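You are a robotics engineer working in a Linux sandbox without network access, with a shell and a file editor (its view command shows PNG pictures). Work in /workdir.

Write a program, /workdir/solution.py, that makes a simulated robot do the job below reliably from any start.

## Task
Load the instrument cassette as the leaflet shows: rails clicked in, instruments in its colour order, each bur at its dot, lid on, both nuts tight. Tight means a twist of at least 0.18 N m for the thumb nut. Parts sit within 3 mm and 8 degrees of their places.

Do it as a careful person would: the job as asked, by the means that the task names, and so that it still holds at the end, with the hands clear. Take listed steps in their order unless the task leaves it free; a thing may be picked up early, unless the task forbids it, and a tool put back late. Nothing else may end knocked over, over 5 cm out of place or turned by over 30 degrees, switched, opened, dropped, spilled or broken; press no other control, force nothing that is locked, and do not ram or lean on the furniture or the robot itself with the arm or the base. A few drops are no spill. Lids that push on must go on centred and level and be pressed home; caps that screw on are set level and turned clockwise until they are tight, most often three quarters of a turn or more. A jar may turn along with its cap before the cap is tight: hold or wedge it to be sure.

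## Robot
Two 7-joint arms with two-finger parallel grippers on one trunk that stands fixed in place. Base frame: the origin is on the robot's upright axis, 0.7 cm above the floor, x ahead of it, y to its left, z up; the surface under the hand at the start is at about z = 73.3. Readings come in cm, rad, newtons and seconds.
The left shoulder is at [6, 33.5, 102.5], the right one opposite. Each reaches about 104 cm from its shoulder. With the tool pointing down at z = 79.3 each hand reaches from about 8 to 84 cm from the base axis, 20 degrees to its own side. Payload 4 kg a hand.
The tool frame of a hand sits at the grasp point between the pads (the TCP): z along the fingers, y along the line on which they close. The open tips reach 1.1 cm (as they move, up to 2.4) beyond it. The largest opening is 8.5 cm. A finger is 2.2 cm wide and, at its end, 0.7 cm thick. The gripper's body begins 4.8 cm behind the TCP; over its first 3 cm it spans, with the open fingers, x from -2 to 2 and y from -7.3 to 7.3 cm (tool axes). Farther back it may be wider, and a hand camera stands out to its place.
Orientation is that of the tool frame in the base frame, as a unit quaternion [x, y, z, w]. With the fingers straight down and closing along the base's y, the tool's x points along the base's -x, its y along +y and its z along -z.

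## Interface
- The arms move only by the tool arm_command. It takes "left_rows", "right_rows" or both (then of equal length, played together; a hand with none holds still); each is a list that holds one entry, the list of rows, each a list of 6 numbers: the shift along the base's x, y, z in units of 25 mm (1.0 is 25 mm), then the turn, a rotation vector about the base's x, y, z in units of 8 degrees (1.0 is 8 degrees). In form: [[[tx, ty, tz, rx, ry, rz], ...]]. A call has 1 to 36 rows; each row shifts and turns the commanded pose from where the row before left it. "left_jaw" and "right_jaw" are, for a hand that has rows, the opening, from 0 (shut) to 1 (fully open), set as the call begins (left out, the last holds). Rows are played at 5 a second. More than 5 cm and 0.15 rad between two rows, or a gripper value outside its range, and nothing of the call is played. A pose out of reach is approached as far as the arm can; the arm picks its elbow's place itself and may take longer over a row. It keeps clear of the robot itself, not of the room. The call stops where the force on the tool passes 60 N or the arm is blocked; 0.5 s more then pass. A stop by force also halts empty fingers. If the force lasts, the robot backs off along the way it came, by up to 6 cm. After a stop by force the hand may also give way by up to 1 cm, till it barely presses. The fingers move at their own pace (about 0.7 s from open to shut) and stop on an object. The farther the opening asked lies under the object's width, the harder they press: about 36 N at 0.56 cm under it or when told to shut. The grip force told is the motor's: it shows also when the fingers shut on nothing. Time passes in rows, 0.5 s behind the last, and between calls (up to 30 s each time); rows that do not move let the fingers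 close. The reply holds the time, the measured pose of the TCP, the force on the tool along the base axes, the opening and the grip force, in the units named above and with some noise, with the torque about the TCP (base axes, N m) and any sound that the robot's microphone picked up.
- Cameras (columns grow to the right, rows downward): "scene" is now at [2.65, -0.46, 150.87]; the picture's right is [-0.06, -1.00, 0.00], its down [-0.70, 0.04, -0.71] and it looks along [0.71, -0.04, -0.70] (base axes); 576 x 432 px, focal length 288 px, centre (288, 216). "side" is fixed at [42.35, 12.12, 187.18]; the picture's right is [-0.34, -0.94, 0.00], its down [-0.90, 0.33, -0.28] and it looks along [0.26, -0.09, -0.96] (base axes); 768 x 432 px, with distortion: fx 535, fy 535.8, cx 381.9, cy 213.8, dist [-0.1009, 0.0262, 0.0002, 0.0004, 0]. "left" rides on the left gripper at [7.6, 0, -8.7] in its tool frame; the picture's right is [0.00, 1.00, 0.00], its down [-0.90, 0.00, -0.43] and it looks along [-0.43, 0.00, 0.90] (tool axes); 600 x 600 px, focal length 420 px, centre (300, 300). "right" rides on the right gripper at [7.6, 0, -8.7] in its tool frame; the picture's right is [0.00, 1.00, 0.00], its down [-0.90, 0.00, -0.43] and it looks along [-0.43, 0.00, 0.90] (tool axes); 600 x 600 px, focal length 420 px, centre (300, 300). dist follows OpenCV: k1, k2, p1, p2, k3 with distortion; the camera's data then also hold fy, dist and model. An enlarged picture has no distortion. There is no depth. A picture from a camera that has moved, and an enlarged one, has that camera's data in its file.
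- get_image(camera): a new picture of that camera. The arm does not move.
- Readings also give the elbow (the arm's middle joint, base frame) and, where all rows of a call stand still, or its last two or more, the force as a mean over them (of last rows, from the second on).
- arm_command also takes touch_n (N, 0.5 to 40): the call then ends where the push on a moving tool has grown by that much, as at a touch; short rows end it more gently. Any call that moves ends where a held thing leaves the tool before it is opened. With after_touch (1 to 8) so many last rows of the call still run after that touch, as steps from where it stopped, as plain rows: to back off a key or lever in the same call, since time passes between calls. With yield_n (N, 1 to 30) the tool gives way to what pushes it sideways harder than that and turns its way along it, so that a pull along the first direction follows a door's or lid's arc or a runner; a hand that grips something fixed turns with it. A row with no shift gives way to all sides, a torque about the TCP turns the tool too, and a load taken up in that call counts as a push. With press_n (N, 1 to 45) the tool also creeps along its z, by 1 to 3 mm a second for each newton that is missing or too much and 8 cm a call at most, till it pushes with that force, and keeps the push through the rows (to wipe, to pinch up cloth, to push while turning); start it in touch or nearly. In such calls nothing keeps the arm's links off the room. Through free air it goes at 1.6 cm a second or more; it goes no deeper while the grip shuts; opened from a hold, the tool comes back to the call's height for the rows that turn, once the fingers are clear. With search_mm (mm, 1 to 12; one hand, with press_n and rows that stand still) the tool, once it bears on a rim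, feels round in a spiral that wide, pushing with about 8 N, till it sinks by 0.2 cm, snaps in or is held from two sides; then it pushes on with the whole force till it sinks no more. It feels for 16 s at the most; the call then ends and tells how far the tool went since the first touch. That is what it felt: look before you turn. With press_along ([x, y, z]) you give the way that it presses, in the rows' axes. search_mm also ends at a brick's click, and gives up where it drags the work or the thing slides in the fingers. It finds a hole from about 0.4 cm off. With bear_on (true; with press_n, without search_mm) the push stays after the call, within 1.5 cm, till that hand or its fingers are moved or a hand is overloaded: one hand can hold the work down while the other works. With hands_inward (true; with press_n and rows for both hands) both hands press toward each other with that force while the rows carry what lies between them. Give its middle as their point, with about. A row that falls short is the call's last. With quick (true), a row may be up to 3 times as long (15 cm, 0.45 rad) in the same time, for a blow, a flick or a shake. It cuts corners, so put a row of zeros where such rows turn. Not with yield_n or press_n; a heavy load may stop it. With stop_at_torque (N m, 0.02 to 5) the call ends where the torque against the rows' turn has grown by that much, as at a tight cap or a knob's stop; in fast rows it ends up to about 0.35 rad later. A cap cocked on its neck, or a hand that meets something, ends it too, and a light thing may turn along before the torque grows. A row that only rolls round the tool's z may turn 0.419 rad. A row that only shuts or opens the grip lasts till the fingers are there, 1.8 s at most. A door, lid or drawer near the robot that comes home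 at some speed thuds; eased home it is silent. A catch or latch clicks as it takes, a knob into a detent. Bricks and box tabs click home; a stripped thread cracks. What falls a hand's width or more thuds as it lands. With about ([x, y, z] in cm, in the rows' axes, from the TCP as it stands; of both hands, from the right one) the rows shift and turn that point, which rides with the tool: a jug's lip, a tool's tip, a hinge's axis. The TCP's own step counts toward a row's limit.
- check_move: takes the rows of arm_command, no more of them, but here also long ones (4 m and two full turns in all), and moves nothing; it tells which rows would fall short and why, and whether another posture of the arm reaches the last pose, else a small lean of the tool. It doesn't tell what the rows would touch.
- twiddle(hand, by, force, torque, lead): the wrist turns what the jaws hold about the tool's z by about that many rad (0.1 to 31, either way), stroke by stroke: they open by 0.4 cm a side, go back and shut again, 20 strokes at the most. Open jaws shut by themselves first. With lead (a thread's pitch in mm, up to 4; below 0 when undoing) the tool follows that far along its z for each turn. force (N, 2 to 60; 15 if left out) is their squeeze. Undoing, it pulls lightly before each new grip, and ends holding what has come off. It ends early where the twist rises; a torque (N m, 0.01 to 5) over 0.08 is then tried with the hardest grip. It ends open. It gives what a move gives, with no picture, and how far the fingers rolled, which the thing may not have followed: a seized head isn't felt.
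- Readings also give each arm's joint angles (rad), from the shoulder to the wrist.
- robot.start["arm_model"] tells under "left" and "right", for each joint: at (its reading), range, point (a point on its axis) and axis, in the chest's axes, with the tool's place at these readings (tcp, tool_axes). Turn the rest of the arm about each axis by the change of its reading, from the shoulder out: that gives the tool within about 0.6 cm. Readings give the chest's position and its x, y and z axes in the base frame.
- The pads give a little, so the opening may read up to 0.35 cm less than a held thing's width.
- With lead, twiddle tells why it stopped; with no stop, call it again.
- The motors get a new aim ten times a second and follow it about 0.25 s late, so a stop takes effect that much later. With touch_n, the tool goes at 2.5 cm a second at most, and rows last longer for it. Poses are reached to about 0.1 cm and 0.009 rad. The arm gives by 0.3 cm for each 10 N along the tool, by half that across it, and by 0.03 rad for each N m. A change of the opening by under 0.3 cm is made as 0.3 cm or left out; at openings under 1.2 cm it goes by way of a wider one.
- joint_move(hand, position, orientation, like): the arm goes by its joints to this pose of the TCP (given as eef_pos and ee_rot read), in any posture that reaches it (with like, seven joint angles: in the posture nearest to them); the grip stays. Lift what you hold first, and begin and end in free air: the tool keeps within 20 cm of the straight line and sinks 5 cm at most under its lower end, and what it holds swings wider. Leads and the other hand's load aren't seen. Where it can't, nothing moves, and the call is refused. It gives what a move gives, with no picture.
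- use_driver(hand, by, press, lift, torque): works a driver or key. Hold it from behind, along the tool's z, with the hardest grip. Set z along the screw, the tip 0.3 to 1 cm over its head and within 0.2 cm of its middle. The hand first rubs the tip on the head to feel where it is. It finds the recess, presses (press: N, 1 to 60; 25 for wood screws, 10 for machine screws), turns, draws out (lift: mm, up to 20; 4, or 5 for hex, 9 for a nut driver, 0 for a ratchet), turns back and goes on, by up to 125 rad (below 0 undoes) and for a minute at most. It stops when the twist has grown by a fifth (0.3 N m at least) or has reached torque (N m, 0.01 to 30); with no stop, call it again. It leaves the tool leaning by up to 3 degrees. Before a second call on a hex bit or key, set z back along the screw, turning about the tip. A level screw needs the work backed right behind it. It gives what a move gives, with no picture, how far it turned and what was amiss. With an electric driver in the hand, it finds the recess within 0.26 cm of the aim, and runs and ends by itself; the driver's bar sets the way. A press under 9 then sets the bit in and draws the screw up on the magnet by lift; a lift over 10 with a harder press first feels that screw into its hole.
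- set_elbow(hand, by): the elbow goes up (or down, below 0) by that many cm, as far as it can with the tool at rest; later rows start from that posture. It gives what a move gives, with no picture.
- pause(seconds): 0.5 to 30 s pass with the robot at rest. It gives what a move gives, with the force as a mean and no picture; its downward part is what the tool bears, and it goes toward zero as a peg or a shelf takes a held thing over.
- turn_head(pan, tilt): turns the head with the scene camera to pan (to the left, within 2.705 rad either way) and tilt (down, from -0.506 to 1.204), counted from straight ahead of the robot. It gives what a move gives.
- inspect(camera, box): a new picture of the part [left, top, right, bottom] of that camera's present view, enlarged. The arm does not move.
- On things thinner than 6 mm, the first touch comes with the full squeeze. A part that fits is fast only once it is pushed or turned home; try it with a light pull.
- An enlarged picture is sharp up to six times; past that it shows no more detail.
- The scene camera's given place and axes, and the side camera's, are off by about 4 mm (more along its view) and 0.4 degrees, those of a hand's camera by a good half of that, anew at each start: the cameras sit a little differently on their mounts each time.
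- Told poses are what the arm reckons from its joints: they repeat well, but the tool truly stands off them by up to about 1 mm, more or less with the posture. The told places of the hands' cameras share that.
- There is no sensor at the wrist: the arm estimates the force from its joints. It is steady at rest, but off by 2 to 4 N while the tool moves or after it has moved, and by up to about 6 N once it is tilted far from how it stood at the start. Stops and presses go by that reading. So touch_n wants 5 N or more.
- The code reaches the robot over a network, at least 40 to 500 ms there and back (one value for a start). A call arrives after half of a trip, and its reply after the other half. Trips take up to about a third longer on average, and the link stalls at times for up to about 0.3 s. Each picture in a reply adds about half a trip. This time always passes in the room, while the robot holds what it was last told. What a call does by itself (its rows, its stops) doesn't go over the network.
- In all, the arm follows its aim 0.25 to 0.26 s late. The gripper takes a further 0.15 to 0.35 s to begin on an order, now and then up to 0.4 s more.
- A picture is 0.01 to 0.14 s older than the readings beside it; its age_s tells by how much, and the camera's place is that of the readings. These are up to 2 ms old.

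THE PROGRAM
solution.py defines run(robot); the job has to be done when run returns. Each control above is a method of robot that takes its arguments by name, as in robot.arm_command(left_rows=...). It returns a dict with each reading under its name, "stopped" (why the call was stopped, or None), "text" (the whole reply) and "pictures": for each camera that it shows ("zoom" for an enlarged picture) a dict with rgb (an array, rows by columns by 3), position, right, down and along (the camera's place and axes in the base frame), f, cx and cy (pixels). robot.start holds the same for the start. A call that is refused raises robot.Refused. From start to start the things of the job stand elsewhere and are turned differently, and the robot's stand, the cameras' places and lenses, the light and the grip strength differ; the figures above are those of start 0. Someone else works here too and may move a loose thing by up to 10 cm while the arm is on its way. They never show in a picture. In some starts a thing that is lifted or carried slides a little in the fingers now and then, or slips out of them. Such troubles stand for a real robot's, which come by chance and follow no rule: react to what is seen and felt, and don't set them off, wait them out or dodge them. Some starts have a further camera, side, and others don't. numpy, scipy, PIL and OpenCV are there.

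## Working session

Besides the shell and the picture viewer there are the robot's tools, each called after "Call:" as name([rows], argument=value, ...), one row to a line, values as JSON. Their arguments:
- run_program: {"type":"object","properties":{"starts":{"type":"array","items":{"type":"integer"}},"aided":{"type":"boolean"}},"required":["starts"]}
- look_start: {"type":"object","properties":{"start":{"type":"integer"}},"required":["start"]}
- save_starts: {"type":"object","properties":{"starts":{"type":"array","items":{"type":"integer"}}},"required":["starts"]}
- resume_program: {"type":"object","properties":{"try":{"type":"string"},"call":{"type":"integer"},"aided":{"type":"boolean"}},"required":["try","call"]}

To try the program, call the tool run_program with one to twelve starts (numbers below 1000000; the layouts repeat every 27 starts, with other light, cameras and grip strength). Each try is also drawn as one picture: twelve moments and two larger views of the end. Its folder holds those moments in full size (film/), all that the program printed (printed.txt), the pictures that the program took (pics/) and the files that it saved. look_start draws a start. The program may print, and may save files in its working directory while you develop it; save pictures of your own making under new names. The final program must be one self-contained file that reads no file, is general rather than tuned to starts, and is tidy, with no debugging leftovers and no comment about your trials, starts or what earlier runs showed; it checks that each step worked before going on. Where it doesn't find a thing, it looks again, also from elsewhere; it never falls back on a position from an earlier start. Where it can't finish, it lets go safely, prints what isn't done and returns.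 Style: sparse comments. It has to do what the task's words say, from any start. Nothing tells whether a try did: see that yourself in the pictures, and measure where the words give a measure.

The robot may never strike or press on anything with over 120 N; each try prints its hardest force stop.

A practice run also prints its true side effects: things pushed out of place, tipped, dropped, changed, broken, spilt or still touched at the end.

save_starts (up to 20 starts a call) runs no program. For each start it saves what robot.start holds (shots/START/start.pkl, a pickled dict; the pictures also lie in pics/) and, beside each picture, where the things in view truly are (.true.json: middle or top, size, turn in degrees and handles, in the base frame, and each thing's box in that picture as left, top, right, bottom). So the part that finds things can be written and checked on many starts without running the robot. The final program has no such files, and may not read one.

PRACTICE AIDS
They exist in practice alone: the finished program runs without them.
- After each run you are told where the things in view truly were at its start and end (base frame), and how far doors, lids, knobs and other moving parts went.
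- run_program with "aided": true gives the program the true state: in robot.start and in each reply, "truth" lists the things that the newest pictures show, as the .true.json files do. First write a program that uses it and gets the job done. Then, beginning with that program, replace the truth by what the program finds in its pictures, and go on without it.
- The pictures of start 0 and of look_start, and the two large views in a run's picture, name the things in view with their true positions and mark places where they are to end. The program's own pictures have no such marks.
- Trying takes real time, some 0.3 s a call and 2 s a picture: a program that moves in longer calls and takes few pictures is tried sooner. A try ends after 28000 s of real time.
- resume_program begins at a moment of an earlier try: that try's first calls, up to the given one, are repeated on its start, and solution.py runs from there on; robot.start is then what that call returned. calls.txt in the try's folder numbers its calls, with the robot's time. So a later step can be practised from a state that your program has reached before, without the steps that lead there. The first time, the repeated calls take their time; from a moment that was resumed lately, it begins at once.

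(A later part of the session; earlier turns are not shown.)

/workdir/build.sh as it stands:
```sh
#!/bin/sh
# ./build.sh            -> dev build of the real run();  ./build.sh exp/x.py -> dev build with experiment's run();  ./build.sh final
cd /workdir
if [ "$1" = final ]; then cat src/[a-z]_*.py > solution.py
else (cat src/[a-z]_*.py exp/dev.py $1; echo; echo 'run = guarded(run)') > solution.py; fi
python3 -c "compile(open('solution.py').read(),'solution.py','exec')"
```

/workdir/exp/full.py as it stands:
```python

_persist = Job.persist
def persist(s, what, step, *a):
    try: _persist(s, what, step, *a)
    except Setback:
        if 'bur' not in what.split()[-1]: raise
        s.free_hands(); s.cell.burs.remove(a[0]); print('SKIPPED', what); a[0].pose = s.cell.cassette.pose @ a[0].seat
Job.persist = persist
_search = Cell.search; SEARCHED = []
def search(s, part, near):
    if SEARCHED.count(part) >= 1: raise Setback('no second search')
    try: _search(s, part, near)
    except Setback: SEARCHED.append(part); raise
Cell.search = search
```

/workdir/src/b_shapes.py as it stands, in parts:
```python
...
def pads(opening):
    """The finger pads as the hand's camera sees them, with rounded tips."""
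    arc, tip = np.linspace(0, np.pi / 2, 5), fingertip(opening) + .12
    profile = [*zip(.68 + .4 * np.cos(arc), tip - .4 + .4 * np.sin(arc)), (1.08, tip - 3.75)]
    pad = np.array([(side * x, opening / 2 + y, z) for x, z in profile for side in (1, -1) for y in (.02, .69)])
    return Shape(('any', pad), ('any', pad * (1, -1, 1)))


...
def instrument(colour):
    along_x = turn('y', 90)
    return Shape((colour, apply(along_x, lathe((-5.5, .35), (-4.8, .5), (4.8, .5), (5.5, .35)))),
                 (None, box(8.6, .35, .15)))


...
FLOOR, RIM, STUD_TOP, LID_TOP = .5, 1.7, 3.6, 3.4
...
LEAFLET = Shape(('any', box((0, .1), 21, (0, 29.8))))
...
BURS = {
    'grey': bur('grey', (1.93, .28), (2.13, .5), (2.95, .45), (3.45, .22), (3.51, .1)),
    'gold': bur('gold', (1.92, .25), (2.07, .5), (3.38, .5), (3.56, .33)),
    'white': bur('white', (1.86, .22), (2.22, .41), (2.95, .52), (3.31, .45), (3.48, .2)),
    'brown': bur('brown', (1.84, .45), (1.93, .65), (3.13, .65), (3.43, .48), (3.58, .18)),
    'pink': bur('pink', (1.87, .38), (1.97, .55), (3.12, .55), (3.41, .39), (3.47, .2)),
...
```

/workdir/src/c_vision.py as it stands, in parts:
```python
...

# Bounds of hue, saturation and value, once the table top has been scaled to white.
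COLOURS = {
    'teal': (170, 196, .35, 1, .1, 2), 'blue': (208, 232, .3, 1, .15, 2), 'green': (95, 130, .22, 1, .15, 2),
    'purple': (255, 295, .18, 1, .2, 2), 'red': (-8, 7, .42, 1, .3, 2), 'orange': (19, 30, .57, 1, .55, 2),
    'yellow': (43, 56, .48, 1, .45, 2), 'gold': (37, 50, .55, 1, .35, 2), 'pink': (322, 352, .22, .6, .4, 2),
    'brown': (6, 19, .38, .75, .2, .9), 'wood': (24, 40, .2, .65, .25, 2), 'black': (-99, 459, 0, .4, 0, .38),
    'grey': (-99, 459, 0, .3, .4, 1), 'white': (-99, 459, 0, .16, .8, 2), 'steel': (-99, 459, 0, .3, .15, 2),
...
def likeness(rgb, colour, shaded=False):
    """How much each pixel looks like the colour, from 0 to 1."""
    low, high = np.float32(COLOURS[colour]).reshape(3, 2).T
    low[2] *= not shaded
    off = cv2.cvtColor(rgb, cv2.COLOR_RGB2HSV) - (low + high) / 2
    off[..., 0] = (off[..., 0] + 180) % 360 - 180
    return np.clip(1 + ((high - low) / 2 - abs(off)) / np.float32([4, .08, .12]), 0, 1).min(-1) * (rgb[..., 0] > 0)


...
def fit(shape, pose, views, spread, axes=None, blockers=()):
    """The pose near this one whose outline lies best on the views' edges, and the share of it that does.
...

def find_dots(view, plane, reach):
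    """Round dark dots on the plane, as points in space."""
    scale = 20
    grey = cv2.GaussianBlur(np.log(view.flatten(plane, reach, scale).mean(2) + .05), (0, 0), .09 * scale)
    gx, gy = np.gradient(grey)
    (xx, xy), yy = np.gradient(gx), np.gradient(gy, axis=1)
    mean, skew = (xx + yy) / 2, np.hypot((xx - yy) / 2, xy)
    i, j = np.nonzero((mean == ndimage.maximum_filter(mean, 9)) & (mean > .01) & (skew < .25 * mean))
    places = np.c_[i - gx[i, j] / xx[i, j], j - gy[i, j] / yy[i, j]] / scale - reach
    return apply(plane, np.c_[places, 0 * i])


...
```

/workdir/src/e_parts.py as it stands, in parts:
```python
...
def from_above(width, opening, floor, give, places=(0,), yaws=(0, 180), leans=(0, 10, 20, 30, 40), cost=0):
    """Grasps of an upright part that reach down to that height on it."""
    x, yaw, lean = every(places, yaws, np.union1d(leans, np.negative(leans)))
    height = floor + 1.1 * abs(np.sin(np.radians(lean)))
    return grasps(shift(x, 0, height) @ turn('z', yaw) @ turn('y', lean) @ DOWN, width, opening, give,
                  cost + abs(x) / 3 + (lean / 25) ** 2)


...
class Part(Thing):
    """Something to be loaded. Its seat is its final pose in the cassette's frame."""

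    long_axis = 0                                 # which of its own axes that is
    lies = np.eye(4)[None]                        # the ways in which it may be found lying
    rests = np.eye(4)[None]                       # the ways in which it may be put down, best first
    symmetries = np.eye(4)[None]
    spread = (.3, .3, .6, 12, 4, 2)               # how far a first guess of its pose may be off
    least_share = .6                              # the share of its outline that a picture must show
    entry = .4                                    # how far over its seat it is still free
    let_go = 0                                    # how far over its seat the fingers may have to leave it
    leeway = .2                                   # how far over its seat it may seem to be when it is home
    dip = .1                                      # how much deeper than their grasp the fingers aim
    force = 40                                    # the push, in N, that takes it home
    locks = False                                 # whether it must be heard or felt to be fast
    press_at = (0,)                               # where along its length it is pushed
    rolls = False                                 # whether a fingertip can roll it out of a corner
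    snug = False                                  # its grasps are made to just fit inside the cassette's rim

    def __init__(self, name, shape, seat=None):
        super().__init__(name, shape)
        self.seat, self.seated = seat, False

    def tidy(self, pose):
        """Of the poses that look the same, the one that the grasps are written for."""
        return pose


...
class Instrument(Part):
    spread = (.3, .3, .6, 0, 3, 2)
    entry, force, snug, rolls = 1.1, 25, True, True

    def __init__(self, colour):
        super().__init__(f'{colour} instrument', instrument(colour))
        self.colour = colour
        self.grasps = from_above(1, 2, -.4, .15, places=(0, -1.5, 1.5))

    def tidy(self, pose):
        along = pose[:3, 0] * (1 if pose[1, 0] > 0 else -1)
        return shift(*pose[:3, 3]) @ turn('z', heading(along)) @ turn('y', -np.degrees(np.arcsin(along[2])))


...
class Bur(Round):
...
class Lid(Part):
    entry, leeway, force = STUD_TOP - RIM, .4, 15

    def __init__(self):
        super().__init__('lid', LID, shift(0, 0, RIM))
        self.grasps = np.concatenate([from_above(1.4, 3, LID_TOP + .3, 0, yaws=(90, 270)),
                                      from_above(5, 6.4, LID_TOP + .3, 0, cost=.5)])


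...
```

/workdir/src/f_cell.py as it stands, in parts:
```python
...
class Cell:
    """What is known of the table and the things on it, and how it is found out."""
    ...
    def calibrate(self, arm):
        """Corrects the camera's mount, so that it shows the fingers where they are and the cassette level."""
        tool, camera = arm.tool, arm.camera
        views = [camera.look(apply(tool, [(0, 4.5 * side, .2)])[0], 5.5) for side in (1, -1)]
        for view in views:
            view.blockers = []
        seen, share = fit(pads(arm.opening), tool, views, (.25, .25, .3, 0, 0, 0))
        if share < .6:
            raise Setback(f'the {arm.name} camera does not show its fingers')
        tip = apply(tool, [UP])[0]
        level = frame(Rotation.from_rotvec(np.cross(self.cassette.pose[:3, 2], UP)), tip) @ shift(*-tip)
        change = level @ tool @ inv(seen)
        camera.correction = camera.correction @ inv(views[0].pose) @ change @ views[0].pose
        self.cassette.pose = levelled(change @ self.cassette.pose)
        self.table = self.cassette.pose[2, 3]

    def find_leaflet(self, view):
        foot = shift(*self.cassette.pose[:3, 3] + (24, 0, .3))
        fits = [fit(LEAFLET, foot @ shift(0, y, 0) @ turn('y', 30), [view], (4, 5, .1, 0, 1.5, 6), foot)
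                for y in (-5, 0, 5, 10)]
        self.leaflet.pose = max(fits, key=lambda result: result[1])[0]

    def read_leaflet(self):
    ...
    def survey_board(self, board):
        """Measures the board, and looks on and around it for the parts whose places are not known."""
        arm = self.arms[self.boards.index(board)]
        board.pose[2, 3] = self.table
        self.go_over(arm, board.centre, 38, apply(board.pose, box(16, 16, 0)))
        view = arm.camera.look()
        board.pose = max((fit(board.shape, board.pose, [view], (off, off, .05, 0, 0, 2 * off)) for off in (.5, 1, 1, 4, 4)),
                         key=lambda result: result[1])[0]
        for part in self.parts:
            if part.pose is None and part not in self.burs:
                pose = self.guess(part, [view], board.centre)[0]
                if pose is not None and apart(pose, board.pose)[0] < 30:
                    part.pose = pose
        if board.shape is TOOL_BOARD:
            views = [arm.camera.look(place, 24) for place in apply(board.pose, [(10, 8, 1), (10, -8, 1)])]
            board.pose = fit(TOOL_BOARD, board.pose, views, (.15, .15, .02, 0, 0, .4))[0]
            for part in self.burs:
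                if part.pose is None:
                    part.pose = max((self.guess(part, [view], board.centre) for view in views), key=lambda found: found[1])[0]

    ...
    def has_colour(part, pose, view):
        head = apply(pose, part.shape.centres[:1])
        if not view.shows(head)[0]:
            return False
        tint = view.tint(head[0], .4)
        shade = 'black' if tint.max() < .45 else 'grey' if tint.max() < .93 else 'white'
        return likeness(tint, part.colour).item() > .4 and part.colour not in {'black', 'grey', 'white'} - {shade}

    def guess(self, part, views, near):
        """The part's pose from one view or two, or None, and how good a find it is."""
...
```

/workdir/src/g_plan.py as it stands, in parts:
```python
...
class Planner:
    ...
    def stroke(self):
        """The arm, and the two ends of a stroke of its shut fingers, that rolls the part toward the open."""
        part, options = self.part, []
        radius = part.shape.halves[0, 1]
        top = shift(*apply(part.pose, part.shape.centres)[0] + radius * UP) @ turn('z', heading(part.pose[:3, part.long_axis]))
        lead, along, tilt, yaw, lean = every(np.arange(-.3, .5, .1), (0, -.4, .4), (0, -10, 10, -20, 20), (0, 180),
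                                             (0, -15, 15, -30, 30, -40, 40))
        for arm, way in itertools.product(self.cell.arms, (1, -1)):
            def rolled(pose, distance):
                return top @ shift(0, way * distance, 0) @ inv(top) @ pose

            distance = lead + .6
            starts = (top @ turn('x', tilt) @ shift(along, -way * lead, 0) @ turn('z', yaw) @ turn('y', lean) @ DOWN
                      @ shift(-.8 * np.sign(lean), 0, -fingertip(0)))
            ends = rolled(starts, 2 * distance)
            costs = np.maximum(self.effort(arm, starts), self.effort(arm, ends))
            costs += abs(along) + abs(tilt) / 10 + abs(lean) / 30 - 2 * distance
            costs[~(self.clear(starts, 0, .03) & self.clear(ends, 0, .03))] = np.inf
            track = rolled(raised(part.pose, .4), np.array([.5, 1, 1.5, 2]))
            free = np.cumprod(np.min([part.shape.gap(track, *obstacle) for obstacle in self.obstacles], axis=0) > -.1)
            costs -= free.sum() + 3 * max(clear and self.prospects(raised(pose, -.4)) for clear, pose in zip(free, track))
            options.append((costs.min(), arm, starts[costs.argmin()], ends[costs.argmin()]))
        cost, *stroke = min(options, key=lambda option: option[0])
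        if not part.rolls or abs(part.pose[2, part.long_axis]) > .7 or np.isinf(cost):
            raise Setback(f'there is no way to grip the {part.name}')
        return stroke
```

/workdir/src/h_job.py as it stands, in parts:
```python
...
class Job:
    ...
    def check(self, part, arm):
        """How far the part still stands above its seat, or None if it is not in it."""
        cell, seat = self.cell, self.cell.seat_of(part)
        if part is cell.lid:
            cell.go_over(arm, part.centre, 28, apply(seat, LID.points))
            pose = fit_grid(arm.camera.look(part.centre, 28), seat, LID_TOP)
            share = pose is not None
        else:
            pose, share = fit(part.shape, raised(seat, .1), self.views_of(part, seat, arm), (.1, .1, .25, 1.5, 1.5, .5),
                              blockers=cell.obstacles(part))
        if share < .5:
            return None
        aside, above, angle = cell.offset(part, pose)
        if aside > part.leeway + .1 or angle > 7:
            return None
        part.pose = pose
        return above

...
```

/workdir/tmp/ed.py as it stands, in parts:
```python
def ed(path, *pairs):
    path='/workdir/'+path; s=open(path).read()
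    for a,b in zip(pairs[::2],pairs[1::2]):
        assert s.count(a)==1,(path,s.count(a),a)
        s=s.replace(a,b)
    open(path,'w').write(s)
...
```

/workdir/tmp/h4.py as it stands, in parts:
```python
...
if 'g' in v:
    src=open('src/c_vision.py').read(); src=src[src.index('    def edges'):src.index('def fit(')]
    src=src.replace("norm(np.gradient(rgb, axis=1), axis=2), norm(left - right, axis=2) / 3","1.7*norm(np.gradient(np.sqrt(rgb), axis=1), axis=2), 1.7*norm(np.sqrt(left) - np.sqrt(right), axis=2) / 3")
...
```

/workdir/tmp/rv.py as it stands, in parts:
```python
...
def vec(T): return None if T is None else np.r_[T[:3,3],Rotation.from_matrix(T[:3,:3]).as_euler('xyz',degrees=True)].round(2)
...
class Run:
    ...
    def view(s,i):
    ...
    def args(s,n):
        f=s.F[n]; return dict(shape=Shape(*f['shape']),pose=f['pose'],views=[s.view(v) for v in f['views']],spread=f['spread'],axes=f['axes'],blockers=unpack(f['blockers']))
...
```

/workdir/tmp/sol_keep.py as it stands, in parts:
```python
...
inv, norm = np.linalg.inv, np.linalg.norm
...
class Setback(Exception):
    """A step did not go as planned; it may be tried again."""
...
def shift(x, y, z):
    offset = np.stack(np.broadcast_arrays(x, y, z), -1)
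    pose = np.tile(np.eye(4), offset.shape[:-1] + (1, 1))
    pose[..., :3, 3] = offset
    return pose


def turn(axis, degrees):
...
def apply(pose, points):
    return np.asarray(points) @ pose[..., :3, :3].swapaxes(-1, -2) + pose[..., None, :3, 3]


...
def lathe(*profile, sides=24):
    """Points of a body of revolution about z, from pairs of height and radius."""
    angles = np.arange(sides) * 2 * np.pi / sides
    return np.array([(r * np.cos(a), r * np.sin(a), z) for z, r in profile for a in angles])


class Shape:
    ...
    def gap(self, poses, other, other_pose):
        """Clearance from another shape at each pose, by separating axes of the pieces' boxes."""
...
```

```bash
cd /workdir; cat > tmp/e1.py <<'E'
exec(open('tmp/ed.py').read())
ed('src/f_cell.py',"""        seen, share = fit(pads(arm.opening), tool, views, (.25, .25, .3, 0, 0, 0))
        if share < .6:""","""        seen, share = best_of(fit(pads(arm.opening), tool @ shift(0, 0, z), views, (.25, .25, .3, 0, 0, 0))
                              for z in np.linspace(-1, 1, 7))
        if share < .7:""",
"""        fits = [fit(LEAFLET, foot @ shift(0, y, 0) @ turn('y', 30), [view], (4, 5, .1, 0, 1.5, 6), foot)
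                for y in (-5, 0, 5, 10)]
        self.leaflet.pose = max(fits, key=lambda result: result[1])[0]
""","""        starts = foot @ shift(0, np.arange(-5, 11, 5), 0) @ turn('y', 30)
        self.leaflet.pose = best_of(fit(LEAFLET, start, [view], (4, 5, .1, 0, 1.5, 6), foot) for start in starts)[0]
""",
"""        board.pose = max((fit(board.shape, board.pose, [view], (off, off, .05, 0, 0, 2 * off)) for off in (.5, 1, 1, 4, 4)),
                         key=lambda result: result[1])[0]
""","""        board.pose = best_of(fit(board.shape, board.pose, [view], (off, off, .05, 0, 0, 2 * off))
                             for off in (.5, 1, 1, 4, 4))[0]
""",
"max((self.guess(part, [view], board.centre) for view in views), key=lambda found: found[1])[0]","best_of(self.guess(part, [view], board.centre) for view in views)[0]")
ed('src/c_vision.py',"def find_dots(","""def best_of(fits):
    return max(fits, key=lambda result: result[1])


def find_dots(""",
"""# Bounds of hue, saturation and value, once the table top has been scaled to white.""","""# Bounds of hue, saturation and value, once the table top has been scaled to white. Gold has a second set for its glint.""",
"""    'yellow': (43, 56, .48, 1, .45, 2), 'gold': (37, 50, .55, 1, .35, 2), 'pink': (322, 352, .22, .6, .4, 2),
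""","""    'yellow': (43, 56, .48, 1, .45, 2), 'pink': (322, 352, .22, .6, .4, 2),
    'gold': [(37, 50, .55, 1, .35, 2), (46, 62, .33, 1, .9, 2)],
""",
"""    low, high = np.float32(COLOURS[colour]).reshape(3, 2).T
    low[2] *= not shaded
    off = cv2.cvtColor(rgb, cv2.COLOR_RGB2HSV) - (low + high) / 2
    off[..., 0] = (off[..., 0] + 180) % 360 - 180
    return np.clip(1 + ((high - low) / 2 - abs(off)) / np.float32([4, .08, .12]), 0, 1).min(-1) * (rgb[..., 0] > 0)
""","""    hsv, like = cv2.cvtColor(rgb, cv2.COLOR_RGB2HSV), 0
    for low, high in np.float32(COLOURS[colour]).reshape(-1, 3, 2).swapaxes(1, 2):
        low[2] *= not shaded
        off = hsv - (low + high) / 2
        off[..., 0] = (off[..., 0] + 180) % 360 - 180
        like = np.clip((1 + ((high - low) / 2 - abs(off)) / np.float32([4, .08, .12])).min(-1), like, 1)
    return like * (rgb[..., 0] > 0)
""")
ed('src/h_job.py',"max(fits, key=lambda result: result[1])","best_of(fits)","aside > part.leeway + .1 or","aside > part.slack or")
ed('src/e_parts.py',"""    dip = .1 ""","""    slack = .3                                    # and how far aside of it
    dip = .1 """,
"entry, force, snug, rolls = 1.1, 25, True, True","entry, slack, force, snug, rolls = 1.1, .23, 25, True, True",
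"entry, leeway, force = STUD_TOP - RIM, .4, 15","entry, leeway, slack, force = STUD_TOP - RIM, .4, .5, 15",
"""        self.grasps = from_above(1, 2, -.4, .15, places=(0, -1.5, 1.5))""",
"""        self.grasps = np.concatenate([from_above(1, opening, -.4, .15, places=(0, -1.5, 1.5), cost=cost)
                                      for opening, cost in ((2, 0), (1.5, 1))])""",
"""        self.seat, self.seated = seat, False
""","""        self.seat, self.seated = seat, False
        self.dead_ends = []                       # places at which no grasp would do
""")
ed('src/b_shapes.py',"lathe((-5.5, .35), (-4.8, .5), (4.8, .5), (5.5, .35))","lathe((-5.47, .35), (-4.8, .5), (4.8, .5), (5.47, .35))")
ed('src/g_plan.py',"""            free = np.cumprod(np.min([part.shape.gap(track, *obstacle) for obstacle in self.obstacles], axis=0) > -.1)
""","""            free = np.min([part.shape.gap(track, *obstacle) for obstacle in self.obstacles], axis=0) > -.1
            for place in part.dead_ends:
                free &= norm((apply(track, [part.shape.middle])[:, 0] - place)[:, :2], axis=1) > .4
            free = np.cumprod(free)
""",
"""            raise Setback(f'there is no way to grip the {part.name}')
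        return stroke""","""            raise Setback(f'there is no way to grip the {part.name}')
        part.dead_ends.append(part.centre)
        return stroke""")
E
python3 tmp/e1.py; ./build.sh final; timeout 550 python3 tmp/s2.py 2>&1 | tail -8 | cut -c1-250; cat tmp/s2.py | head -40
```

```text
10 H124gre:2 H126gre:X H128gre:X H129gre:5 3V10gre:1 6V11bro:1 9V11bla:1 17V10gre:X 17V129gre:X 17V132gre:X 39
exec(open('tmp/rv.py').read())
out=[];t=time.time()
for n,col,d,P,z in pickle.load(open('tmp/spots.pkl','rb')):
    v=View.__new__(View); v.__dict__.update(d); v.rgb=np.float32(v.rgb); m=apply(P,[BURS[col].middle])
    sp=spot_burs(v,BURS[col],z+1.1)
    r=[i for i,s in enumerate(sp) if norm(v.project(m)-v.project([s[:3,3]]))/v.scale(m[0])<.45 and s[:3,0]@P[:3,2]>.9]
    if not r or r[0]>0: out.append(f'{n}{col[:3]}:{r[0] if r else "X"}')
print(len(out),*out,round(time.time()-t))
```

```bash
cd /workdir; cat > tmp/w1.py <<'E'
exec(open('tmp/rv.py').read())
R=Run('016_start5')
pose=R.F[404]['out'][0]; sh=BURS['gold']; p=Bur('gold'); a=R.args(404)
for i in (11,127,131,132,136):
    v=R.view(i); r=fit(sh,a['pose'],[v],a['spread'],None,a['blockers']); print(i,Cell.has_colour(p,pose,v),vec(r[0]),r[1])
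E
python3 tmp/w1.py | cut -c1-400; ./build.sh exp/full.py
```

```text
11 True [ 72.05 -44.44  74.34  -0.65  -0.34  -9.66] 0.98159623
127 True [ 72.01 -44.48  74.36  -1.4   -1.09  -9.65] 0.99221975
131 True [ 72.05 -44.38  74.33   1.48  -1.11  -9.68] 0.9925758
132 True [ 72.05 -44.45  74.31   0.14   0.06  -9.66] 1.0
136 True [ 72.1  -44.47  74.35   0.95   0.66  -9.66] 0.962963
```

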